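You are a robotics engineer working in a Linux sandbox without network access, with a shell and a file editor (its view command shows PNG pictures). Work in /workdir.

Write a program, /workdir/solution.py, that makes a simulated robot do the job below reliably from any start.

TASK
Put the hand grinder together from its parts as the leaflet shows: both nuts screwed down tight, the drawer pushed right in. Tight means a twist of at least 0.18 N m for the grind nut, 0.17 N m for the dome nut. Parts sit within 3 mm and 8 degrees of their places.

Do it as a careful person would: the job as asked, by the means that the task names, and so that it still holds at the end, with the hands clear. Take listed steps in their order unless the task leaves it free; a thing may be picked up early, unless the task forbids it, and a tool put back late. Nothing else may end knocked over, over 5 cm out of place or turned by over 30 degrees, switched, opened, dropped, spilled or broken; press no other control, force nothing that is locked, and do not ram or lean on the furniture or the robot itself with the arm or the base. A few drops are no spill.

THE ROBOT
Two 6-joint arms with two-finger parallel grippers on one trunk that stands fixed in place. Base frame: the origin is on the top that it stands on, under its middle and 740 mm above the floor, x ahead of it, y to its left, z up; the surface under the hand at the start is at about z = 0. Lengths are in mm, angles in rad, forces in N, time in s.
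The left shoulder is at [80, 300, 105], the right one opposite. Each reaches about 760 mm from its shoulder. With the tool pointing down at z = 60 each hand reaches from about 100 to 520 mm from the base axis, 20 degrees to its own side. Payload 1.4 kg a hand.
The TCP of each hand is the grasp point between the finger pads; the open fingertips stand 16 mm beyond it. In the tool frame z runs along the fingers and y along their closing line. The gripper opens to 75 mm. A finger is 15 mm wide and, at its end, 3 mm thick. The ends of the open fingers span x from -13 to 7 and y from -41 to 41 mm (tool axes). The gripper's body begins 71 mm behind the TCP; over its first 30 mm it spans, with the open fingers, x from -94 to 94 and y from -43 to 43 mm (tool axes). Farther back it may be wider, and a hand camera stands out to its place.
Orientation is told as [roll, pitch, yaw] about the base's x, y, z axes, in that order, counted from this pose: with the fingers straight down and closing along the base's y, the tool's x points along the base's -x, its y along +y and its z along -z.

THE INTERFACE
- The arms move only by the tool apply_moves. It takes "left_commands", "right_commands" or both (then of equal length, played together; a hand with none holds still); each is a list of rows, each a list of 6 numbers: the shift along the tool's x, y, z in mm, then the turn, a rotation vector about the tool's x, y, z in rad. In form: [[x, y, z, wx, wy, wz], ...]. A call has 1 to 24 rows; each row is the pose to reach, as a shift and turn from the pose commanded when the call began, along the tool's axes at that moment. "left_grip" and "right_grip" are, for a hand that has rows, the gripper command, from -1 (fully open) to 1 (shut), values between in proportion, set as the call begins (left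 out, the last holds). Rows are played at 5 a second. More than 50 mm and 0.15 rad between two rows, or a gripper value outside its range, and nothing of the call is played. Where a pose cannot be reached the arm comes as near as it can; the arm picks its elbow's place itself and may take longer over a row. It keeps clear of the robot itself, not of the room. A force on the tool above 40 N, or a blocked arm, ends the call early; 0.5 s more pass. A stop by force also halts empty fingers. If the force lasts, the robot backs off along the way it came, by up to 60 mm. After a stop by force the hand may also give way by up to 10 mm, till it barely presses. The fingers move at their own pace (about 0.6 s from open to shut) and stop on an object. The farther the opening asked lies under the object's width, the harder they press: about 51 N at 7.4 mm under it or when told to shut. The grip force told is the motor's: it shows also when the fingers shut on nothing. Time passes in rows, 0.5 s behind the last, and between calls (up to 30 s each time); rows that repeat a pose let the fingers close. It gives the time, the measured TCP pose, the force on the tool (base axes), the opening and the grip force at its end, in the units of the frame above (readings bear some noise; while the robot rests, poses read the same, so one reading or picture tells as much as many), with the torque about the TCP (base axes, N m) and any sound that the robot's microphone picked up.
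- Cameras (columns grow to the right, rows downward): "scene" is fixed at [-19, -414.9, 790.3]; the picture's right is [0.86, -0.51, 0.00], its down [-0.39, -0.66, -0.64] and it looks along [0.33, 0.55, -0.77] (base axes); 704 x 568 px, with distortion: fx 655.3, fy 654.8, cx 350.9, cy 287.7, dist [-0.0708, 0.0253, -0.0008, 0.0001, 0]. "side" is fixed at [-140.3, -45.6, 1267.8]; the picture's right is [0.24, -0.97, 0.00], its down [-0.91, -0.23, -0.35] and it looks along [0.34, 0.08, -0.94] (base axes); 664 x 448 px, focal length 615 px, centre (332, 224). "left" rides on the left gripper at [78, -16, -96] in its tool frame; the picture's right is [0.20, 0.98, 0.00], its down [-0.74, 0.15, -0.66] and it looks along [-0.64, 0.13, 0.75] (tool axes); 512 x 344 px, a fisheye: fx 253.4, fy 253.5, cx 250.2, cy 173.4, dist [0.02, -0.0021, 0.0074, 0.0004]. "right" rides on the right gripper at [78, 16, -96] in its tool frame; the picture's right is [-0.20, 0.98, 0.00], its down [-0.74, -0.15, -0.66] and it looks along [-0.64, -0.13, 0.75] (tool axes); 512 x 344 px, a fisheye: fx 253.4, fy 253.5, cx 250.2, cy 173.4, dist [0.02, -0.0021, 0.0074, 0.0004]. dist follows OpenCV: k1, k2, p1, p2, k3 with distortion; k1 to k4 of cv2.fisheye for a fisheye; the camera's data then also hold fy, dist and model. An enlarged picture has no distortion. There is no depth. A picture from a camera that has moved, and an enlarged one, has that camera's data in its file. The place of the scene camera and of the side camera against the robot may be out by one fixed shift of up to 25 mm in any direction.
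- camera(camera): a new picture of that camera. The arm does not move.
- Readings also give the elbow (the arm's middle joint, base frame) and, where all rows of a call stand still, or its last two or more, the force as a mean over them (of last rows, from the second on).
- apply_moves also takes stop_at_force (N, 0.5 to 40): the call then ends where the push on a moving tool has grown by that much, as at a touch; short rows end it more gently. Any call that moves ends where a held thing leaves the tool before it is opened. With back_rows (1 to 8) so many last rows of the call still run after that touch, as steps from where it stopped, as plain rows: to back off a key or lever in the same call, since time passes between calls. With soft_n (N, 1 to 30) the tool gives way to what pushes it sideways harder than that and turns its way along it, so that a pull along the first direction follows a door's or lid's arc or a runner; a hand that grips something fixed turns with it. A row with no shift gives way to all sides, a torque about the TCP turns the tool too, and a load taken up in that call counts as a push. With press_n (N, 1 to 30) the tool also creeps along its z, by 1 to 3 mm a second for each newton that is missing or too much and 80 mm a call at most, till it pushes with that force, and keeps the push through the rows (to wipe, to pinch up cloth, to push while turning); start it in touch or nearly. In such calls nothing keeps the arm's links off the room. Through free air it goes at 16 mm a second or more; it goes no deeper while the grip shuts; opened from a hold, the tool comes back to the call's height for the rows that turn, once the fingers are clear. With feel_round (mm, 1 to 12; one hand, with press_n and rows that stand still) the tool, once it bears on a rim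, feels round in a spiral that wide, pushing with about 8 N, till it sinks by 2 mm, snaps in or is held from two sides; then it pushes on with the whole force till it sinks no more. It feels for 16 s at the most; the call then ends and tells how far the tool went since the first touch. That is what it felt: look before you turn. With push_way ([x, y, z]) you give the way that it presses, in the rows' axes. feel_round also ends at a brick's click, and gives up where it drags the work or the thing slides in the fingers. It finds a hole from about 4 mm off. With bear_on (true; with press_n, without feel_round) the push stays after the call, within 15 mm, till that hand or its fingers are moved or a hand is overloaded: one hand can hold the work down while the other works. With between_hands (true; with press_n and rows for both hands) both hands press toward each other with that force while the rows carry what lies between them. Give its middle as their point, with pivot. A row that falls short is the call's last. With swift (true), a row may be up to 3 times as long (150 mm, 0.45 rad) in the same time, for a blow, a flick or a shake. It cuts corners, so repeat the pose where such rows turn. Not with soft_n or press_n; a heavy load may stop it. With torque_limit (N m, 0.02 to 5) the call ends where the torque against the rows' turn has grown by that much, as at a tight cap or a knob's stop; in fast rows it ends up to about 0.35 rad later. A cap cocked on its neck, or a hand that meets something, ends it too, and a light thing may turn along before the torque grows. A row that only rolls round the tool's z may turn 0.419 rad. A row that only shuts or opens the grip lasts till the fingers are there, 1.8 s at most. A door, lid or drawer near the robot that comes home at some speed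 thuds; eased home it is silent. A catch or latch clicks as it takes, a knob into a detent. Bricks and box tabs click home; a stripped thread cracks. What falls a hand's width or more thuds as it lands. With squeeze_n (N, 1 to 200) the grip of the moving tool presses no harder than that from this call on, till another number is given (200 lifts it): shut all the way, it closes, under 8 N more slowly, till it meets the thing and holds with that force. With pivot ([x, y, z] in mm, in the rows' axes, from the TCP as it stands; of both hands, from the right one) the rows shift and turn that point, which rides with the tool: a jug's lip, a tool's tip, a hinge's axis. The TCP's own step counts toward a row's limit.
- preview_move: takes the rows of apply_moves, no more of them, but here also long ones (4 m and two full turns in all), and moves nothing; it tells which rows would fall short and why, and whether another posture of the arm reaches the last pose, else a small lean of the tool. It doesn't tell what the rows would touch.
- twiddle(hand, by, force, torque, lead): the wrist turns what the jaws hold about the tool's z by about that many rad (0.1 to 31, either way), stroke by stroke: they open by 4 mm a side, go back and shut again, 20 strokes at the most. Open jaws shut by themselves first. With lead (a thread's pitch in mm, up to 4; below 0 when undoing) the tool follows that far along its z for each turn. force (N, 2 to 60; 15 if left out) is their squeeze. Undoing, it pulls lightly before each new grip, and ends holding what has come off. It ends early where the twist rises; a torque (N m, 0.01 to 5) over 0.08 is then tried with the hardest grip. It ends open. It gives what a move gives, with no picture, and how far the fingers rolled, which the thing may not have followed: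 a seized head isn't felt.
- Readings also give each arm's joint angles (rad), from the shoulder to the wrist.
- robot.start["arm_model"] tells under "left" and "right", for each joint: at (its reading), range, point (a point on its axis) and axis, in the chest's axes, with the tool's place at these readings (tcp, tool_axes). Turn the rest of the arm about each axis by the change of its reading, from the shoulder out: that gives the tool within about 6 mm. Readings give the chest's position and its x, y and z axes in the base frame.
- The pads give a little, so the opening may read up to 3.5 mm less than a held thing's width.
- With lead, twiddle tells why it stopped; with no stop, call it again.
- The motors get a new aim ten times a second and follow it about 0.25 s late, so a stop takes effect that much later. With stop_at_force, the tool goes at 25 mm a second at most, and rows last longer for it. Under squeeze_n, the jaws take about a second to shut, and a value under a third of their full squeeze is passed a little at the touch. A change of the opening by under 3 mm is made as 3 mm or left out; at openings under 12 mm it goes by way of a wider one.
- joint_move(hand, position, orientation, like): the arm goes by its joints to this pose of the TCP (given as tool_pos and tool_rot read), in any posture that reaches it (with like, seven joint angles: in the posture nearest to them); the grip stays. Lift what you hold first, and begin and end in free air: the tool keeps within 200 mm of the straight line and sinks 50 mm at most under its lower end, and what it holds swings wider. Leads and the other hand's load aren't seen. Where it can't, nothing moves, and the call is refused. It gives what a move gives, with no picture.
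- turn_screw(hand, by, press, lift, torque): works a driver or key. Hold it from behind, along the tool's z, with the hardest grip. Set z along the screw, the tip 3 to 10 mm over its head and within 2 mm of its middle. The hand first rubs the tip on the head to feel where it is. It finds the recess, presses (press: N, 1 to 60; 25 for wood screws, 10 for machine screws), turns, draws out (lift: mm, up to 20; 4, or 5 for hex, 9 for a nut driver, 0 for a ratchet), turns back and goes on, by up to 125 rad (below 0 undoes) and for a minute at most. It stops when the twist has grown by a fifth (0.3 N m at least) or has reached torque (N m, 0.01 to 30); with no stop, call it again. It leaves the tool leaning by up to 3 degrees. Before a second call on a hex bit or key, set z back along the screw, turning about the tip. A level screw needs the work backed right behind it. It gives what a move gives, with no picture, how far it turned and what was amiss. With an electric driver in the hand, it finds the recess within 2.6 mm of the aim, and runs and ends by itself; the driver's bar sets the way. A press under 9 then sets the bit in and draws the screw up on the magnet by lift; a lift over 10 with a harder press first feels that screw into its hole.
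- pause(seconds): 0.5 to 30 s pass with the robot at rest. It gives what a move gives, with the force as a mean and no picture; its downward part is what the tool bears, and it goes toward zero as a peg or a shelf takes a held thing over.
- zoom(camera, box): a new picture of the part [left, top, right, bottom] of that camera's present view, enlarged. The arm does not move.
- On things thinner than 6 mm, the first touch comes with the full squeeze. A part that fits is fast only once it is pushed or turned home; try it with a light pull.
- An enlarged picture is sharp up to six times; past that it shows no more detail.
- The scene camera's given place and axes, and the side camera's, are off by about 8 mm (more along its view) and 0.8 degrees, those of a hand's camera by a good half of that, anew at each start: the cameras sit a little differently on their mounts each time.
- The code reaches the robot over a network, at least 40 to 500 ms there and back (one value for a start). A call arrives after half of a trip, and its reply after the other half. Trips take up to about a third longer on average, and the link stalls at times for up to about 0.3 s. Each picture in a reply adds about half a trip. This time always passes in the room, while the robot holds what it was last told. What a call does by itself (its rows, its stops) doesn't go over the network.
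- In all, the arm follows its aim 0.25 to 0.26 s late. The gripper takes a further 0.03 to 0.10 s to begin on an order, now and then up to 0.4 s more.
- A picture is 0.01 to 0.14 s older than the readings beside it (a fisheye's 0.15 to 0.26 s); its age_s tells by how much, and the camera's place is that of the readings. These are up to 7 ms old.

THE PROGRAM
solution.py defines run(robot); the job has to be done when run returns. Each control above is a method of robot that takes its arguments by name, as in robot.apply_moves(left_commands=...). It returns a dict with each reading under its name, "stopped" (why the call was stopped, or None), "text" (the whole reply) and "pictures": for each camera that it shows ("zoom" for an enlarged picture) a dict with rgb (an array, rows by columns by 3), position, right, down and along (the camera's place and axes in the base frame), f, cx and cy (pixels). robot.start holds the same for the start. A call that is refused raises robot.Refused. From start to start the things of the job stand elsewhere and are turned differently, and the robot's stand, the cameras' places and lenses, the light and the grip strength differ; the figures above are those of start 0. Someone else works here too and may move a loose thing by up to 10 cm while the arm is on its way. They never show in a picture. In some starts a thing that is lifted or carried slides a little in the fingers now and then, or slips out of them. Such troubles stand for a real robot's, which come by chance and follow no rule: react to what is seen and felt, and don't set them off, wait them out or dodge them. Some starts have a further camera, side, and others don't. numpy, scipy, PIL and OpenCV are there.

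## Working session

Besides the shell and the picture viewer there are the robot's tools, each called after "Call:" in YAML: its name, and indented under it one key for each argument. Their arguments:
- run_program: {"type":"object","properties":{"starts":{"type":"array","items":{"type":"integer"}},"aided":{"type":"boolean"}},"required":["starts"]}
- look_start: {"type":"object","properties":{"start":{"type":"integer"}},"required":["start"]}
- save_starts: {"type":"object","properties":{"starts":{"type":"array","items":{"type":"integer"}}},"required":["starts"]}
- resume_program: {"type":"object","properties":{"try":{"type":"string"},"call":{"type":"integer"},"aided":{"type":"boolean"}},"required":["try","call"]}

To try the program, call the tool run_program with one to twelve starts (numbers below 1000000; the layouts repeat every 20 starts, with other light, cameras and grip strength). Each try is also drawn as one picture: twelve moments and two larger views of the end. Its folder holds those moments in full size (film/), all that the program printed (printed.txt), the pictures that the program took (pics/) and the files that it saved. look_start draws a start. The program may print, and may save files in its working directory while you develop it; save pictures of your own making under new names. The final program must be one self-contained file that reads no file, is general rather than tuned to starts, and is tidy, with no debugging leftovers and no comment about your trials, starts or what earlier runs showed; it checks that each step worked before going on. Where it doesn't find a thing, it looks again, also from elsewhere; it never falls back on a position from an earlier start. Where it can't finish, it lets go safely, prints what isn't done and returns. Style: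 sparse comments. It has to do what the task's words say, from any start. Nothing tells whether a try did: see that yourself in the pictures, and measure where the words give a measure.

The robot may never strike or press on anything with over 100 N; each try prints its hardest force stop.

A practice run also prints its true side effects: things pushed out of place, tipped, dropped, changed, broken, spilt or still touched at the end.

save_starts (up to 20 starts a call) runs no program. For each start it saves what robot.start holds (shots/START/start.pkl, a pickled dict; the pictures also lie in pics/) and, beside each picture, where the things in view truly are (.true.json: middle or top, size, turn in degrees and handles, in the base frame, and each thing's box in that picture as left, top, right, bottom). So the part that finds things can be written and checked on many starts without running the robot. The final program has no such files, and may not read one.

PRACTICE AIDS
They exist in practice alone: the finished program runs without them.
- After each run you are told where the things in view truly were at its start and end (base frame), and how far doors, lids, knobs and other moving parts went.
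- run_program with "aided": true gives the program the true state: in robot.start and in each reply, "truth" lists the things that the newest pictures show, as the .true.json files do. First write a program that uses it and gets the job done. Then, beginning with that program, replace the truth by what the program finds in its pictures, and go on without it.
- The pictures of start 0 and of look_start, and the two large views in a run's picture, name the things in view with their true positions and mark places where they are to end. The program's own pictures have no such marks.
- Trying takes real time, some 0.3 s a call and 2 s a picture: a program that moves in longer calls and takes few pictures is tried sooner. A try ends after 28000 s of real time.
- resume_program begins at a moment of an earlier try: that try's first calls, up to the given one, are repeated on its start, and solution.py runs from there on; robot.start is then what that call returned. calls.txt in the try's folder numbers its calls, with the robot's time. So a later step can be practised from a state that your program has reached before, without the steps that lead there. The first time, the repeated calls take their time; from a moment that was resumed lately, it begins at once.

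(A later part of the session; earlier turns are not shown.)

```bash
cd /workdir; cat src/job.py
```

```text
from planner import *

# ---------------------------------------------------------------- the job

PITCH = 1.25
DRIVEN = ("grind nut", "dome nut", "drawer")
LEADS = {"hopper": 2 * DEG, "crank": 2 * DEG}  # a nut drags the part under it round a little
PECKS = 2.1 * np.array([(0, 0), (0, 0), (1, 0), (-1, 0), (2, 0), (-2, 0), (0, 0), (0, 1), (0, -1), (1, 1), (-1, -1), (1, -1), (-1, 1)])


class Job:
    def __init__(self, robot):
        self.world = World(robot)
        self.arms = [Arm(self.world, hand) for hand in SIDES]
        self.survey, self.planner = Survey(self.world, self.arms), Planner(self.world, self.arms)
        self.snags = Trouble, robot.Refused, ValueError, LookupError, ArithmeticError

    def other(self, arm):
        return self.arms[arm is self.arms[0]]

    def cameras(self, arm):
        return [self.other(arm).hand, arm.hand, *sorted(self.world.lenses.keys() - SIDES.keys())]

    def find(self, *names):
        """Search for what is not known. A part that has fallen may also have landed on its way in."""
        world, lost = self.world, [name for name in names if name not in self.world.anchors]
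        if not self.survey.search("body"):
            raise Trouble("the body was not found")
        for name in lost:
            if name not in world.anchors and world.holders.get(name):
                self.survey.park(0)
                world.put(name, self.place(name, FITS[name].mouth), spreads(1, 1), "body")
                if self.look_at_seat(self.arms[0], name, 0) < .54:
                    world.forget(name)
            if not self.survey.search(name):
                raise Trouble(f"the {name} was not found")
            out, aside, _, turn = self.misfit(name)
            if 0 < out < FITS[name].mouth and aside < 16 and abs(turn) < .3:
                world.put(name, world.pose(name), spreads(1.5, 3), "body")

    def way(self, name):
        return self.world.pose("body")[:3, :3] @ FITS[name].way

    def place(self, name, out=0, turn=0):
        """A part's pose so far out from its seat."""
        return self.world.pose("body") @ shift(FITS[name].seat + FITS[name].way * out) @ spin(Z, turn)

    def misfit(self, name):
        """How far a part is out along its way, how far beside that way, and its tilt and turn against the body."""
        T, way = inv(self.place(name)) @ self.world.pose(name), FITS[name].way
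        turn = 0 if name in TINTS else wrap(heading(T[:3, 0]), np.pi * (1 if name == "hopper" else 2))
        return T[:3, 3] @ way, norm(np.cross(T[:3, 3], way)), slant(T[:3, 2]), turn

    def check_body(self, arm):
        """Make sure where the body is. False if it had to be searched for."""
        world = self.world
        world.loosen("body", spreads(1.5, 1) * LEVEL)
        for camera in self.cameras(arm):
            if world.look(camera, "body", least=.48) > .48:
                say("body", camera, world.scores())
                return True
        say("body lost", world.scores())
        self.survey.find_body_again()
        return False

    def check_held(self, arm, name):
        if arm.load != name or arm.width < 5:
            self.world.forget(name)
            raise Trouble(f"the {name} is not in the hand")

    def look_in_hand(self, arm, name):
        """Measure how the part sits in the fingers, however far it has slid."""
        world, shape = self.world, self.world.shapes[name]
        self.check_held(arm, name)
        world.loosen(name, spreads(.7, 3))
        for camera in (arm.hand, self.other(arm).hand):
            picture = world.picture(camera, world.middle(name), shape.radius + 12) or world.picture(camera)
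            score = world.measure(camera, picture, name)
            say("in hand", camera, world.scores(), apply(inv(arm.pose), world.middle(name)), slant(world.pose(name)[:3, 2]) / DEG)
            for spread in (spreads(2, 5), spreads(4, 12)):
                if score < FOUND:
                    world.loosen(name, spread)
                    score = world.measure(camera, picture, name)
            if score > FOUND:
                break

    def take(self, name):
        world = self.world
        arm, grip, width = self.planner.choose_grip(name)
        planned = world.pose(name) @ grip
        self.planner.failures.append((arm.hand, planned))
        self.other(arm).park()
        arm.travel(shift(HOVER) @ planned, min(width + SPARE, 75))
        if world.holders[name] != "body":
            if not self.survey.inspect(name, arm.hand):
                self.planner.failures.pop()
                raise Trouble(f"the {name} is not where it was")
            change = step_between(planned, world.pose(name) @ grip)
            if norm(change[:3]) > 12 or norm(change[3:]) > 8 * DEG:
                self.planner.failures.pop()
                return None
            arm.glide(shift(14 * Z) @ world.pose(name) @ grip, hold=1)
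            world.loosen(name, spreads(.5, 1))
            if world.look(arm.hand, name, least=.35) < .3:
                say("low look", world.scores())
                raise Trouble(f"the {name} does not show between the fingers")
            say("low look", world.scores(), step_between(planned, world.pose(name) @ grip))
        goal = world.pose(name) @ grip
        arm.glide(shift(2 * Z) @ goal, pace=8, hold=1)
        arm.settle(goal, (1.5, 1.5, .8))
        say("at grip", step_between(goal, arm.pose))
        arm.grip(0, 6, squeeze_n=25)
        say("width", arm.width)
        if not width - 5 < arm.width < width + 2:
            world.loosen(name, spreads(4, 6))
            raise Trouble(f"the {name} was not gripped")
        # the pads centre the part and turn it flat against them
        T = world.pose(name) @ grip
        closing, pad = arm.pose[:3, 1], apply(T, (2, 0, 12))
        T = nudge(T, pad, np.r_[closing * (closing @ (arm.pose[:3, 3] - pad)), np.cross(T[:3, 1], closing)])
        away = self.way(name) * (FITS[name].clear - self.misfit(name)[0]) + 2 * Z if world.holders[name] else HOVER
        world.put(name, T @ inv(grip), spreads(.8, 2), arm.hand)
        arm.move(away, hold=1)
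        self.check_held(arm, name)
        self.planner.failures.pop()
        return arm

    def let_go(self, arm, name, holder, away):
        T = self.world.pose(name)
        arm.grip(min(arm.width + 14, 75), 4)
        self.world.put(name, T, spreads(3, 5), holder)
        arm.move(away, pace=20)

    def put_down(self, arm, name):
        world, rest = self.world, self.planner.choose_rest(arm)
        arm.travel(shift(HOVER) @ rest @ inv(world.pose(name)) @ arm.pose)
        self.look_in_hand(arm, name)
        goal = shift(Z * (world.drop(name, rest) - world.drop(name, world.pose(name)))) @ arm.pose
        arm.glide(shift(3 * Z) @ goal, pace=10, hold=1)
        arm.settle(goal, (4, 4, 1))
        self.let_go(arm, name, None, HOVER)
        self.survey.inspect(name, arm.hand)

    def sight(self, arm, name):
        """Measure a held part against the shaft's top or the drawer's opening, till their offset is sure."""
        world, shape = self.world, self.world.shapes[name]
        for k, camera in enumerate(self.cameras(arm)):
            own = camera == arm.hand
            target, reach = ((0, -52, 32), 60) if name == "drawer" else (Z * (SHAFT_TOP - 12), 22) if own else (Z * (SHAFT_TOP - 35), 60)
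            focus, middle = apply(world.pose("body"), target), world.middle(name)
            picture = world.picture(camera, (focus + middle) / 2, norm(focus - middle) / 2 + max(shape.radius, reach * .8) + 6)
            if not own:
                world.measure_fingers(camera, picture, arm.hand)
            world.measure(camera, picture, "body", focus, reach)
            if world.measure(camera, picture, name) < FOUND and own:
                self.look_in_hand(arm, name)
            say("sight", camera, world.scores(), apply(inv(self.place(name)), world.pose(name)[:3, 3]), world.uncertainty(name, "body"))
            if k and world.uncertainty(name, "body") < .7:
                break

    def mount(self, arm, name, turn):
        world, fit = self.world, FITS[name]
        turn += LEADS.get(name, 0)

        def tool(out, aside=(0, 0)):
            across = unit(np.cross(self.way(name), arm.pose[:3, 1]))
            offset = np.c_[across, np.cross(self.way(name), across)] @ aside + 1.5 * Z * (name == "drawer")
            return shift(offset) @ self.place(name, out, turn) @ inv(world.pose(name)) @ arm.pose

        if not self.check_body(arm):
            return
        self.planner.failures.append((arm.hand, tool(fit.release)))
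        arm.travel(tool(fit.clear))
        self.check_held(arm, name)
        if not self.check_body(arm):
            return
        world.loosen(name, spreads(.7, 2))
        self.sight(arm, name)
        arm.glide(tool(fit.clear), pace=8)
        for k, aside in enumerate(PECKS):
            arm.glide(tool(fit.mouth + 5, aside), pace=12, hold=1)
            arm.settle(tool(fit.mouth + 5, aside))
            if k in (0, 1, 6):
                world.loosen(name, spreads(1, 2.5) if k else spreads(.3, .5))
                world.loosen("body", spreads(.7, .3) * LEVEL * (k > 0))
                self.sight(arm, name)
                arm.settle(tool(fit.mouth + 4, aside))
            depth = max(fit.mouth - 9, fit.release)
            arm.move(self.way(name) * (depth - 2 - self.misfit(name)[0]), pace=3, hold=1)
            self.check_held(arm, name)
            say("peck", aside, depth, np.array(self.misfit(name)))
            if self.misfit(name)[0] < (fit.mouth + depth) / 2:
                break
        else:
            arm.glide(tool(fit.clear))
            raise Trouble(f"the {name} does not go on")
        self.planner.failures.pop()
        if depth > fit.release:
            arm.glide(tool(fit.release, aside), pace=7, hold=1)
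        if self.misfit(name)[0] > fit.release + 1:
            arm.move(-3 * self.way(name), pace=2, hold=1)
        say("lowered", np.array(self.misfit(name)))
        self.check_held(arm, name)
        self.let_go(arm, name, "body", HOVER + 30 * self.way(name) if name == "drawer" else Z * (fit.clear - fit.release))
        if self.look_at_seat(arm, name, fit.release * (name in DRIVEN)) < FOUND and not name.endswith("burr"):
            world.forget(name)

    def look_at_seat(self, arm, name, lowest=None):
        """Measure a part on its way in, between where it was last known and where it may have sunk to. Gives how well it shows."""
        world, (last, _, _, turn) = self.world, self.misfit(name)
        outs = [last] if lowest is None else np.linspace(lowest, last, int(abs(last - lowest) / 6 + 1.7))
        focus, pictures = apply(self.place(name, np.mean(outs), turn), world.shapes[name].middle), []
        round_shaft = np.r_[np.cross(Z, focus - world.pose("body")[:3, 3]), Z] * .1 * (name in LEADS)
        for camera in self.cameras(arm):
            picture = world.picture(camera, focus, 75)
            if world.measure(camera, picture, "body", focus, 70) > FOUND:
                pictures.append((camera, picture))

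        def scores(out, order, least):
            world.put(name, self.place(name, out, turn), spreads(1.5 + 2 * np.abs(self.way(name)), 4), "body")
            world.loosen_along(name, round_shaft)
            return [world.measure(*pictures[i], name, least=least) for i in order]

        trials = np.array([scores(out, range(len(pictures)), np.inf) for out in outs])
        best = norm(trials).argmax()
        shown = [score for score in scores(outs[best], np.argsort(-trials[best]), FOUND) if score][:2]
        say("seat", name, [camera[:2] for camera, _ in pictures], world.scores(), np.array(self.misfit(name)) / [1, 1, DEG, DEG], world.uncertainty(name, "body"))
        return np.mean(shown) if shown and self.misfit(name)[0] > -4 else 0

    def is_on(self, name):
        if self.world.holders[name] != "body":
            return False
        out, aside, tilt, turn = self.misfit(name)
        if name in DRIVEN:
            return out < FITS[name].release + (15 if name == "drawer" else 2.5) and aside < 5
        return out < 2.5 and aside < 3 and tilt < (10 if name == "crank" else 6) * DEG and abs(turn - LEADS.get(name, 0)) < 5 * DEG

    def recover(self):
        """Get the hands up and clear; a part that is still held stays held."""
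        for arm in self.arms:
            if arm.load and arm.width < 5:
                self.world.forget(arm.load)
            with contextlib.suppress(*self.snags):
                if not arm.load and self.world.reply[arm.hand + "_grip_force"] > 3:
                    arm.grip(min(arm.width + 14, 75))
                arm.rise()

    def retry(self, step, *details, tries=10):
        """Repeat a step till it reports that it is done."""
        for _ in range(tries):
            try:
                if step(*details):
                    return
            except self.snags as trouble:
                print("Trying again:", trouble)
                isinstance(trouble, Trouble) or __import__("traceback").print_exc(file=__import__("sys").stdout)  # dev
                self.recover()
        raise Trouble("it did not work in several tries")

    def fetch(self, name):
        """The arm that has the part, taking it if need be; None if the grip has to be chosen anew."""
        arm = next((arm for arm in self.arms if arm.load == name), None) or self.take(name)
        if arm:
            self.look_in_hand(arm, name)
        return arm

    def make_room(self):
        """Move away what the crank would put out of reach."""
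        self.find(*AFTER_CRANK)
        for name in AFTER_CRANK:
            if self.world.holders[name] or not self.planner.stays_within_reach(name):
                arm = self.fetch(name)
                if not arm:
                    return False
                self.put_down(arm, name)
        return True

    def fit(self, name):
        world = self.world
        self.find(name)
        if self.is_on(name):
            return True
        if name in ("ring burr", "lock ring") and world.pose(name)[2, 2] < 0 and not world.holders[name]:
            world.put(name, turned_over(world.shapes[name], world.pose(name)), spreads(3, 5))
        arm = self.fetch(name)
        if arm:
            turn = self.planner.choose_approach(arm)
            if turn is None:
                self.put_down(arm, name)
            else:
                self.mount(arm, name, turn)
        return name in world.anchors and self.is_on(name)

    def reach_arc(self, name, point, tilts, width, solids):
        """Bring an open hand round a thing on the shaft, ready for the longest turn."""
        arm, tilt, yaws = self.planner.widest_arc(point(), tilts, (width, width + 14), solids)
        if arm is None:
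            raise Trouble(f"there is no room to turn the {name}")
        say("arc", arm.hand, tilt, yaws[[0, -1]])
        self.other(arm).park()
        middle = yaws[len(yaws) // 2]
        above = Z * (self.world.pose("body")[2, 3] + SHAFT_TOP + 40 - point()[2])
        arm.travel(pinch(point() + above, middle, max(tilt, .6)), width + 24)
        if not self.check_body(arm):
            raise Trouble("the body is not where it was")
        self.world.look(arm.hand, "body")
        arm.glide(pinch(point() + above, middle, max(tilt, .6)))
        arm.glide(pinch(point() + 4 * Z, middle, tilt), hold=1)
        return arm, tilt, yaws

    def screw(self, name, short=0):
        """Run a nut down stroke by stroke, and tighten it unless it is to stop short of its seat."""
        world, width = self.world, FITS[name].width
        if not self.fit(name):
            return False
        out, height = self.misfit(name)[0], FITS[name].contacts[0][2] + (name == "dome nut")

        def point():
            return self.place(name, max(out, 0) + height)[:3, 3]

        def arc(yaws):
            return world.joints_for(arm.hand, shift(lead) @ pinch(point(), yaws, tilt))

        arm, tilt, yaws = self.reach_arc(name, point, (.55, .7), width, self.planner.surroundings(name))
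        at, lead, firm, tight = len(yaws) // 2, np.zeros(3), out < .5, 0
        for stroke in range(45):
            if stroke % 6 == 0:
                world.loosen(name, spreads([.1, .1, 1], .3))
                picture = world.picture(arm.hand, world.middle(name), 55)
                world.measure(arm.hand, picture, "body", world.middle(name), 45)
                for part in ("hopper", "lock ring", name):
                    if world.holders.get(part) == "body":
                        world.measure(arm.hand, picture, part)
                say("height", world.scores(), out, self.misfit(name)[0])
                out = self.misfit(name)[0]
            arm.follow(arc(yaws[at::-1]), wait=3, hold=1, swing=.14, opening=width + 14)
            goal = pinch(point(), yaws[0], tilt)
            arm.settle(goal, (2.5, 2.5, 1.5))
            lead = np.clip(arm.aim()[:3, 3] - goal[:3, 3], -3, 3)
            arm.grip(0, 4, squeeze_n=50 if firm else 25)
            gripped, before = arm.width, arm.pose
            if not width - 6 < gripped < width + 1.5:
                at = 0
                break
            if firm:
                free = arm.follow(arc(yaws[:9]), swing=.035, torque_limit=.26)
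            else:
                free = arm.follow(arc(yaws), swing=.13, torque_limit=.15)
            turned = -step_between(before, arm.pose)[5]
            at = int(np.clip(round(turned / .1), 0, len(yaws) - 1))
            say("stroke", stroke, firm, free, out, "turned", turned, "w", gripped, arm.width)
            sunk = min(turned / (2 * np.pi) * PITCH, max(out, 0))
            world.anchors[name] = shift(-Z * sunk) @ world.anchors[name]
            out -= sunk
            tight = (tight + 1) * (firm and not free)
            if tight == 2 or (short and out < short):
                break
            firm = not free or (out < .3 and not firm)
        arm.follow(arc(np.linspace(yaws[at], yaws[len(yaws) // 2], 12)), wait=3, opening=width + 14)
        arm.move(Z * (SHAFT_TOP + 40 - FITS[name].seat[2] - height))
        if self.look_at_seat(arm, name) < FOUND and gripped < 12:
            world.forget(name)
            return False
        return self.misfit(name)[0] < 2 and (tight == 2 or short > 0)

    def line_up_crank(self):
        """The loose crank creeps round as the nut is run down; take it back by its knob."""
        world = self.world
        self.survey.park(0)
        self.look_at_seat(self.arms[0], "crank")
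        turn = self.misfit("crank")[3]
        if abs(turn - LEADS["crank"]) < 2.5 * DEG:
            return True
        cost, arm, grip = self.planner.choose_crank_grip()
        if cost == np.inf:
            return abs(turn) < 8 * DEG
        arm.travel(shift(HOVER) @ world.pose("crank") @ grip, 42)
        if self.check_body(arm):
            world.look(arm.hand, "crank")
            goal = world.pose("crank") @ grip
            arm.glide(goal, hold=1)
            arm.settle(goal, (1.5, 1.5, 1.5))
            arm.grip(0, 6, squeeze_n=15)
            say("crank knob", arm.hand, cost, arm.width, step_between(goal, arm.pose))
            if arm.width > 15:
                back = twist(np.r_[0 * Z, Z * (LEADS["crank"] - self.misfit("crank")[3])], world.pose("body")[:3, 3])
                arm.glide(back @ arm.aim(), pace=3, hold=1)
                arm.settle(back @ goal, (1, 1, 2), 3)
                world.put("crank", back @ world.pose("crank"), spreads(1, 2), "body")
            arm.grip(42)
            arm.move(HOVER)
        return False

    def push_drawer(self):
        """Take the drawer by its knob, so that it does not droop and jam, and slide it home."""
        world = self.world
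        if not self.fit("drawer"):
            return False
        cost, arm, tool = self.planner.choose_drawer_grip(world.pose("body"), self.planner.surroundings("drawer"))
        if cost == np.inf:
            raise Trouble("the drawer's knob is out of reach")

        def at_knob():
            return shift(apply(world.pose("drawer"), KNOB) - apply(self.place("drawer"), KNOB)) @ self.place("drawer") @ tool

        def left_to_go():
            return -apply(inv(self.place("drawer")) @ arm.pose @ inv(tool), KNOB)[1] + KNOB[1]

        self.other(arm).park()
        arm.travel(shift(HOVER) @ at_knob(), 38)
        if not self.check_body(arm):
            return False
        world.look(arm.hand, "drawer")
        arm.glide(at_knob(), hold=1)
        arm.settle(at_knob(), (1.5, 1.5, 1.5))
        arm.grip(0, 6, squeeze_n=20)
        say("knob", arm.hand, cost, arm.width, left_to_go())
        inward, out = world.pose("body")[:3, 1], self.misfit("drawer")[0]
        if 12 < arm.width < 20:
            for mark in np.linspace(out, 2, int(out / 16) + 2):
                arm.move(inward * max(left_to_go() - mark, 0), pace=4, hold=1)
                arm.settle(shift(Z) @ self.place("drawer", mark) @ tool, (3, 3, 1.2), 3)
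                say("slid", mark, left_to_go(), step_between(self.place("drawer", mark) @ tool, arm.pose), world.reply[arm.hand + "_ft_force"])
                if left_to_go() > mark + 8:
                    break
            else:
                arm.follow(arm.bearing(self.place("drawer") @ tool[None], 6 * inward), pace=4, hold=2)
                say("pushed", step_between(self.place("drawer") @ tool, arm.pose), world.reply[arm.hand + "_ft_force"])
            world.put("drawer", self.place("drawer", max(left_to_go(), 0)), spreads(2, 3), "body")
            arm.follow(arm.bearing(arm.pose[None], 1.5 * inward), pace=6)
        arm.grip(36)
        arm.move(HOVER / 2 - 35 * inward)
        arm.move(HOVER / 2, opening=75)
        return self.look_at_seat(arm, "drawer") > FOUND and self.misfit("drawer")[0] < 1.7

    def turn_body(self):
        """Take the weight off the body's feet by its shaft, and turn it till its opening can be reached."""
        world = self.world
        self.find()
        angle = self.planner.choose_turn()
        if angle == 0:
            return True

        def point():
            return apply(world.pose("body"), Z * (SHAFT_TOP - 52))

        arm, tilt, yaws = self.reach_arc("body", point, (.33,), 20, self.planner.surroundings())
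        sweep = min(abs(angle), np.ptp(yaws)) * np.sign(angle)
        arc = pinch(point(), yaws[len(yaws) // 2] + np.linspace(-sweep, sweep, 21) / 2, tilt)
        arm.follow(world.joints_for(arm.hand, arc[10::-1]), hold=1)
        arm.settle(arc[0], (1.5, 1.5, 3))
        arm.grip(0, 6, squeeze_n=200)
        say("shaft", arm.width, sweep, step_between(arc[0], arm.pose))
        if arm.width > 5:
            for force in (10, 14, 16, 18):
                arm.follow(arm.bearing(arc[:1], force * Z), pace=6, hold=1)
                say("lifted", force, arm.width, step_between(arc[0], arm.pose), world.reply[arm.hand + "_ft_force"])
                if arm.pose[2, 3] > arc[0, 2, 3] + 10:
                    break
            arm.follow(arm.bearing(arc, force * Z), swing=.07, hold=1)
            say("swung", arm.width, step_between(arc[-1], arm.pose), world.reply[arm.hand + "_ft_force"], world.reply[arm.hand + "_wrist_torque"])
            arm.follow(arm.bearing(arc[-1:], 0 * Z), pace=4, hold=1)
        arm.grip(75)
        arm.glide(pinch(point() + 92 * Z, yaws[len(yaws) // 2], .6))
        expected = world.pose("body") @ spin(Z, sweep)  # dev
        self.survey.find_body_again()
        say("turned", angle, step_between(expected, world.pose("body")), world.pose("body")[:3, 3])
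        return False

    def steps(self):
        yield "the body turned to where it can be worked on", self.turn_body
        for name in FITS:
            if name == "crank":
                yield "room made for the crank", self.make_room
            yield f"the {name} fitted", self.fit, name
            if name == "dome nut":
                yield "the dome nut run down", self.screw, name, 1.1
                yield "the crank lined up", self.line_up_crank
            if name.endswith("nut"):
                yield f"the {name} tightened", self.screw, name
        yield "the drawer pushed in", self.push_drawer

    def run(self):
        steps = list(self.steps())
        try:
            self.retry(self.survey.begin, tries=3)
            while steps:
                self.retry(*steps[0][1:])
                print("Done:", steps.pop(0)[0], flush=True)
        except self.snags as trouble:
            print(f"Stopped, as {trouble}. Not done:", "; ".join(step[0] for step in steps))
        for arm in self.arms:
            with contextlib.suppress(*self.snags):
                if arm.load:
                    self.put_down(arm, arm.load)
        self.survey.park(0)


def run(robot):
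    Job(robot).run()
```

```bash
cd /workdir; cat src/core.py src/world.py
```

```text
import collections
import contextlib
import copy
import itertools
import cv2
import numpy as np
from scipy.spatial.transform import Rotation

# ---------------------------------------------------------------- geometry

X, Y, Z = np.eye(3)
SAME = np.eye(4)
DOWN = np.diag([-1., 1, -1, 1])


def first(pair):
    return pair[0]


def norm(v):
    return np.linalg.norm(v, axis=-1)


def unit(v):
    return v / (norm(v)[..., None] + 1e-12)


def wrap(angle, period=2 * np.pi):
    return (angle + period / 2) % period - period / 2


def shift(v):
    v = np.asarray(v, float)
    T = np.tile(SAME, v.shape[:-1] + (1, 1))
    T[..., :3, 3] = v
    return T


def spin(axis, angle):
    angle = np.asarray(angle, float)[..., None, None]
    K = np.zeros((4, 4))
    K[:3, :3] = np.cross(np.eye(3), axis)
    return SAME + np.sin(angle) * K + (1 - np.cos(angle)) * (K @ K)


def inv(T):
    back = np.tile(SAME, T.shape[:-2] + (1, 1))
    back[..., :3, :3] = np.swapaxes(T[..., :3, :3], -1, -2)
    back[..., :3, 3:] = -back[..., :3, :3] @ T[..., :3, 3:]
    return back


def apply(T, points):
    """Points through one pose, or an (n, 3) array of them through a stack of poses."""
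    origin = T[:3, 3] if T.ndim == 2 else T[..., None, :3, 3]
    return np.asarray(points, float) @ np.swapaxes(T[..., :3, :3], -1, -2) + origin


def nudge(T, centre, step):
    """Move T by step[:3] and turn it about centre by the rotation vector step[3:]."""
    return shift(centre + step[:3]) @ spin(unit(step[3:]), norm(step[3:])) @ shift(-centre) @ T


def step_between(A, B, point=np.zeros(3)):
    """The nudge that takes A to B, about a point given in their own frame."""
    return np.r_[apply(B, point) - apply(A, point), Rotation.from_matrix(B[:3, :3] @ A[:3, :3].T).as_rotvec()]


def heading(v):
    return np.arctan2(v[..., 1], v[..., 0])


def slant(v):
    return np.arccos(np.clip(v[..., 2], -1, 1))


def pointing(yaw, tilt):
    """A tool whose fingers lean by tilt towards yaw, the camera trailing."""
    return spin(Z, yaw) @ spin(Y, -np.asarray(tilt)) @ DOWN


# ---------------------------------------------------------------- kinematics

SIDES = {"left": 1, "right": -1}
LOWEST = np.array([-2.5, -1.535, .48, -1.535, -1.535, -2.059])
HIGHEST = np.array([2.5, 2.059, 3.054, 1.535, 1.535, 2.059])
AXES = (Z, Y, Y, Y, X, Z)
LINKS = np.array([(20, 0, 105), (0, 0, 264), (-60, 0, 245), (0, 0, 74.06), (0, 0, 0), (44, 0, 166.3)])


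def arm_base(hand):
    return np.array([60., 300 * SIDES[hand], 0])


def link_frames(hand, q):
    """The frames at the base, shoulder, elbow, wrist joints and tool."""
    frames = [shift(arm_base(hand) + 0 * q[..., :3])]
    for i, (axis, link) in enumerate(zip(AXES, LINKS)):
        frames.append(frames[-1] @ spin(axis, q[..., i]) @ shift(link))
    return frames


def solve_joints(hand, T):
    """Joint angles for tool poses; nan where out of reach."""
    wrist = T[..., :3, 3] - T[..., :3, :3] @ LINKS[5] - arm_base(hand)
    swing = heading(wrist)
    M = spin(Z, -swing) @ T
    pitch = np.arctan2(M[..., 0, 2], M[..., 2, 2]) % (2 * np.pi)
    out = norm(wrist[..., :2]) - LINKS[0, 0] - LINKS[3, 2] * np.sin(pitch)
    high = wrist[..., 2] - LINKS[0, 2] - LINKS[3, 2] * np.cos(pitch)
    upper, fore = norm(LINKS[1:3])
    cosine = (out**2 + high**2 - upper**2 - fore**2) / (2 * upper * fore)
    bend = np.arccos(np.where(np.abs(cosine) < .985, cosine, np.nan))
    shoulder = np.arctan2(out, high) - np.arctan2(fore * np.sin(bend), upper + fore * np.cos(bend))
    elbow = bend + np.arctan2(-LINKS[2, 0], LINKS[2, 2])
    lean, roll = np.arcsin(np.clip(-M[..., 1, 2], -1, 1)), np.arctan2(M[..., 1, 0], M[..., 1, 1])
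    return np.stack([swing, shoulder, elbow, pitch - shoulder - elbow, lean, roll], -1)


def joint_room(q):
    return np.nan_to_num(np.minimum(q - LOWEST, HIGHEST - q).min(-1), nan=-9)


def read_tool(reply, hand):
    roll, pitch, yaw = reply[hand + "_tool_rot"]
    return shift(reply[hand + "_tool_pos"]) @ spin(Z, yaw) @ spin(Y, pitch) @ spin(X, roll) @ DOWN


def say(*items):
    print(*(np.round(x, 2) if isinstance(x, (float, np.floating, np.ndarray)) else x for x in items), flush=True)


TRACES = []


def trace(*items):
    for hook in TRACES:
        hook(*items)
from vision import *

# ---------------------------------------------------------------- what is known

DEG = np.pi / 180
FOUND = .42
LEVEL = np.array([1, 1, 0, 0, 0, 1])


class Trouble(Exception):
    """A step could not be done."""


def spreads(mm, degrees):
    return np.r_[np.broadcast_to(mm, 3), np.broadcast_to(degrees, 3) * DEG]


def twist(step, centre=np.zeros(3)):
    return nudge(SAME, centre, step)


class World:
    """The places of things and the errors of arms and cameras, kept in one Kalman filter."""

    WANDER = spreads(1, .25)
    surprise, log = 0., []  # dev

    def scores(self):  # dev
        text, self.log[:] = "<" + " ".join(self.log[-16:]) + ">", []  # dev
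        return text  # dev

    def __init__(self, robot):
        self.robot, self.lenses = robot, robot.start["pictures"]
        self.state, self.doubt, self.slots = np.zeros(0), np.zeros((0, 0)), {}
        self.shapes = {name: Shape(pieces) for name, pieces in PIECES.items()}
        self.anchors, self.holders, self.joints, self.commands, self.widths, self.mounts = {}, {}, {}, {}, {}, {}
        for name, picture in self.lenses.items():
            self.mounts[name] = camera_pose(picture)
        for hand in SIDES:
            self.mounts[hand] = inv(read_tool(robot.start, hand)) @ self.mounts[hand]
        self.reset_errors()
        self.note(robot.start)

    def reset_errors(self):
        for name in self.lenses:
            self.reset((name, "camera"), spreads(3, .5) if name in SIDES else spreads(18, .7))
        for hand in SIDES:
            self.reset((hand, "joints"), np.array([1, 1, 1.2, 2.8, 1.6, 1.6]) * DEG)
            self.reset((hand, "base"), spreads([9, 6, 6], [.5, 1, .1]))
            self.reset((hand, "tool"), spreads(2, .3))
            self.reset((hand, "wander"), self.WANDER)

    def reset(self, key, spread):
        if key not in self.slots:
            self.slots[key] = np.arange(6) + len(self.state)
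            self.state, self.doubt = np.pad(self.state, (0, 6)), np.pad(self.doubt, (0, 6))
        i = self.slots[key]
        self.state[i] = self.doubt[i] = self.doubt[:, i] = 0
        self.doubt[i, i] = spread**2

    def loosen(self, key, spread):
        self.doubt[self.slots[key], self.slots[key]] += spread**2

    def loosen_along(self, key, step):
        self.doubt[np.ix_(self.slots[key], self.slots[key])] += np.outer(step, step)

    def value(self, key):
        return self.state[self.slots[key]]

    def put(self, name, T, spread, holder=None):
        self.anchors[name], self.holders[name] = inv(self.carrier(holder)) @ T, holder
        self.reset(name, spread)

    def forget(self, name):
        self.anchors.pop(name, None)

    def note(self, reply):
        """Take in the readings. A stop of either hand makes the measured poses of both the commanded ones."""
        self.reply = reply
        for hand in SIDES:
            if reply.get("stopped"):
                self.commands[hand] = read_tool(reply, hand)
            self.widths[hand] = reply[hand + "_width"]
            self.note_tool(hand, read_tool(reply, hand))

    def note_tool(self, hand, reading):
        """A hand's unexplained error is forgotten as it moves."""
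        q = solve_joints(hand, reading)
        if np.isnan(q).any():
            raise Trouble(f"the {hand} arm is stretched out")
        kept = np.exp(-max(norm(q - self.joints.get(hand, q)) - .004, 0) / .6)
        i = self.slots[hand, "wander"]
        self.state[i] *= kept
        self.doubt[i] *= kept
        self.doubt[:, i] *= kept
        self.loosen((hand, "wander"), self.WANDER * np.sqrt(1 - kept**2))
        self.joints[hand] = q

    def arm_errors(self, hand):
        return twist(self.value((hand, "base")), arm_base(hand)), twist(self.value((hand, "tool")) + self.value((hand, "wander")))

    def frames(self, hand, q):
        base, tool = self.arm_errors(hand)
        frames = [base @ frame for frame in link_frames(hand, q + self.value((hand, "joints")))]
        return frames[:-1] + [frames[-1] @ tool]

    def joints_for(self, hand, T):
        base, tool = self.arm_errors(hand)
        return solve_joints(hand, inv(base) @ T @ inv(tool)) - self.value((hand, "joints"))

    def tool(self, hand):
        return self.frames(hand, self.joints[hand])[-1]

    def camera(self, name):
        T = self.mounts[name] @ twist(self.value((name, "camera")))
        return self.tool(name) @ T if name in SIDES else T

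    def carrier(self, holder):
        return self.tool(holder) if holder in SIDES else self.pose(holder) if holder else SAME

    def pose(self, name):
        T = self.carrier(self.holders[name]) @ self.anchors[name]
        return nudge(T, apply(T, self.shapes[name].middle), self.value(name))

    def middle(self, name):
        return apply(self.pose(name), self.shapes[name].middle)

    def pieces(self, name, T):
        return [piece.moved(T) for piece in self.shapes[name].pieces]

    def solids(self, without=()):
        """All that stands about, by name, as pieces in the base frame."""
        found = {hand: arm_pieces(hand, self.frames(hand, self.joints[hand]), self.widths[hand]) for hand in SIDES}
        found.update({name: self.pieces(name, self.pose(name)) for name in self.anchors}, trunk=[TRUNK])
        return {name: pieces for name, pieces in found.items() if name not in without}

    def screen(self, camera, without=()):
        """A test of which points the camera cannot see."""
        solids = self.solids({"board", *without})
        if camera in solids:
            solids[camera].pop()
        if "fingers" in without:
            del solids[self.holders["fingers"]][:2]
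        pieces = sum(solids.values(), [])
        return lambda points, eye: screened(pieces, points, eye)

    def picture(self, camera, target=None, reach=None):
        """A new picture, enlarged on a target if one is given; None if that is out of view."""
        if target is None:
            picture = self.robot.camera(camera=camera)["pictures"][camera]
        else:
            lens, c = self.lenses[camera], apply(inv(self.camera(camera)), target)
            size, uv = np.array(lens["rgb"].shape[1::-1]), to_pixels(lens, c)
            half = max(lens["f"] * np.arctan(1.15 * reach / norm(c)), size[1] / 10)
            box = np.clip([uv - half, uv + half], 0, size).astype(int)
            if c[2] < 0 or (box[1] - box[0]).min() < half:
                return None
            picture = self.robot.zoom(camera=camera, box=box.ravel().tolist())["pictures"]["zoom"]
        if camera in SIDES:
            self.note_tool(camera, camera_pose(picture) @ inv(self.mounts[camera]))
        return picture

    def sensitivity(self, viewer, name):
        """How a thing seems to move, from a camera or another thing, with each entry of the state."""
        frame = self.camera if viewer in self.mounts else self.pose
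        T, middle, placed = self.pose(name), self.shapes[name].middle, frame(viewer)
        J = np.zeros((6, len(self.state)))
        for key, slot in self.slots.items():
            if key in (name, viewer, self.holders[name]) or key[0] in (viewer, self.holders[name]):
                for i in slot:
                    self.state[i] += 1e-4
                    J[:, i] = step_between(T, placed @ inv(frame(viewer)) @ self.pose(name), middle) / 1e-4
                    self.state[i] -= 1e-4
        return J

    def leeway(self, viewer, name):
        J = self.sensitivity(viewer, name)
        return J @ self.doubt @ J.T

    def uncertainty(self, name, viewer):
        return np.sqrt(np.linalg.eigvalsh(self.leeway(viewer, name)[:3, :3])[-1])

    def absorb(self, J, news, noise):
        gain = self.doubt @ J.T @ np.linalg.inv(J @ self.doubt @ J.T + noise)
        self.state += gain @ news
        self.doubt -= gain @ J @ self.doubt
        self.doubt = (self.doubt + self.doubt.T) / 2

    def update(self, camera, name, T, information, focus, breadth, whole):
        """Take in that a camera saw a thing, or a part of it, at T. False if that is not to be believed."""
        J, shape = self.sensitivity(camera, name), self.shapes[name]
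        sight = focus - self.camera(camera)[:3, 3]
        noise = np.diag(spreads(.1 + norm(sight) / 2000, .1 + 12 / shape.radius) ** 2)
        noise[:3, :3] += np.outer(sight, sight) * (.004 + .15 / breadth) ** 2
        noise += np.linalg.inv(information + np.diag(spreads(100, 300) ** -2))
        news = step_between(self.pose(name), T, shape.middle)

        def surprise():
            return news @ np.linalg.solve(J @ self.doubt @ J.T + noise, news)

        self.surprise = surprise()  # dev
        self.log[-1] += "!%d" % self.surprise * bool(self.surprise > 15)  # dev
        if surprise() > 30:
            if name in PARTS and whole and camera in SIDES and self.holders[name] in (None, "body", camera):
                self.loosen(name, np.abs(news) * (LEVEL if name == "body" else 1))
            elif name in ("body", "board"):
                self.loosen((camera, "wander" if camera in SIDES else "camera"), spreads(norm(news[:3]) / 2, .3))
        if surprise() > 40:
            say("rejected", camera, name, news, self.surprise)
            return False
        self.absorb(J, news, noise)
        return True

    def beyond_board(self, points):
        return (np.abs(apply(inv(self.pose("board")), points)[..., :2]) - BOARD[:2]).max(-1)

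    def drop(self, name, T, margin=-2):
        """How far a thing at T is above the board or the table."""
        points = apply(T, self.shapes[name].start)
        return (points[:, 2] - BOARD[2] * (self.beyond_board(points) < margin)).min()

    def laid(self, name, T):
        return shift(-Z * self.drop(name, T)) @ T

    def rest(self, name):
        """Take in that a thing lies on something, and lies flat, as far as it seems to."""
        T, slot = self.pose(name), self.slots[name]
        turn = np.cross(T[:3, 2], Z * np.sign(T[2, 2]))
        flat = norm(turn) < min(7 * DEG, 3.5 / self.shapes[name].radius + 2 * DEG)
        level = nudge(T, self.middle(name), np.r_[0, 0, 0, turn * flat])
        near, far = sorted((self.drop(name, level, margin) for margin in (-8, 5)), key=abs)
        slack = 3 * np.sqrt(self.doubt[slot[2], slot[2]]) + 1
        rows = np.flatnonzero([0, 0, abs(near) < slack and (abs(far - near) < 1 or abs(far) > slack), flat, flat])
        noise = np.diag(spreads(.4 if flat else 1.5, .2)[rows] ** 2)
        self.absorb(np.eye(len(self.state))[slot[rows]], np.r_[0, 0, -near, turn][rows], noise)

    def measure(self, camera, picture, name, focus=None, reach=None, least=FOUND):
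        """Fit a thing near where it is expected and take the result in. Gives the fit's score."""
        if picture is None:
            return 0.
        shape, prior, leeway = self.shapes[name], self.pose(name), self.leeway(camera, name)
        placed, screen = self.camera(camera), self.screen(camera, [name])
        span = 3 * np.sqrt(np.linalg.eigvalsh(leeway[:3, :3])[-1]) + 2
        doubt = 3 * leeway + np.diag(spreads(1, 1) ** 2)
        focus, reach, whole = apply(prior, shape.middle) if focus is None else focus, reach or shape.radius, focus is None
        view = View(picture, placed, focus, reach + span, 160, screen)
        vague = min(reach, shape.radius) * np.sqrt(np.trace(leeway[3:, 3:])) * view.scale > 1.5
        steps = [np.zeros(6), *np.random.default_rng(0).multivariate_normal(np.zeros(6), 2 * leeway, 30 * vague)]
        guesses = sorted((view.match(shape, nudge(prior, self.middle(name), step), span) for step in steps), key=first)
        T = max((view.fit(shape, T, prior, doubt, (3, 1.5)) for _, T in guesses[-4:]), key=first)[1]
        size = int(np.clip(2.2 * reach * picture["f"] / norm(focus - placed[:3, 3]), 120, 240 + 2 * reach))
        view = View(picture, placed, apply(T @ inv(prior), focus), 1.1 * reach + 1, min(size, 440), screen)
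        score, T, information = view.fit(shape, T, prior, doubt)
        trace(camera, name, view, shape, T, score)
        self.log.append(name[0] + "%02d" % (100 * score))  # dev
        if score < least:
            return score
        breadth = np.sqrt(2 * np.linalg.eigvalsh(np.cov(view.samples(shape, T)[1].T))[0] + 1) / view.scale
        return score * self.update(camera, name, T, information, focus, breadth, whole)

    def look(self, camera, name, least=FOUND):
        """Measure a thing in a picture of its own."""
        picture = self.picture(camera, self.middle(name), self.shapes[name].radius + 3 * self.uncertainty(name, camera) + 3)
        return self.measure(camera, picture, name, least=least)

    def measure_fingers(self, camera, picture, hand):
        """Tie a camera to the fingers that its picture shows."""
        self.shapes["fingers"] = shape = Shape(finger_pieces(self.widths[hand], FINGER[1:]))
        shape.span[shape.start[:, 2] < -46] = 0
        self.put("fingers", self.tool(hand), spreads(.1, .05) if camera == hand else spreads(.5, 1), hand)
        score = self.measure(camera, picture, "fingers")
        self.forget("fingers")
        return score
```

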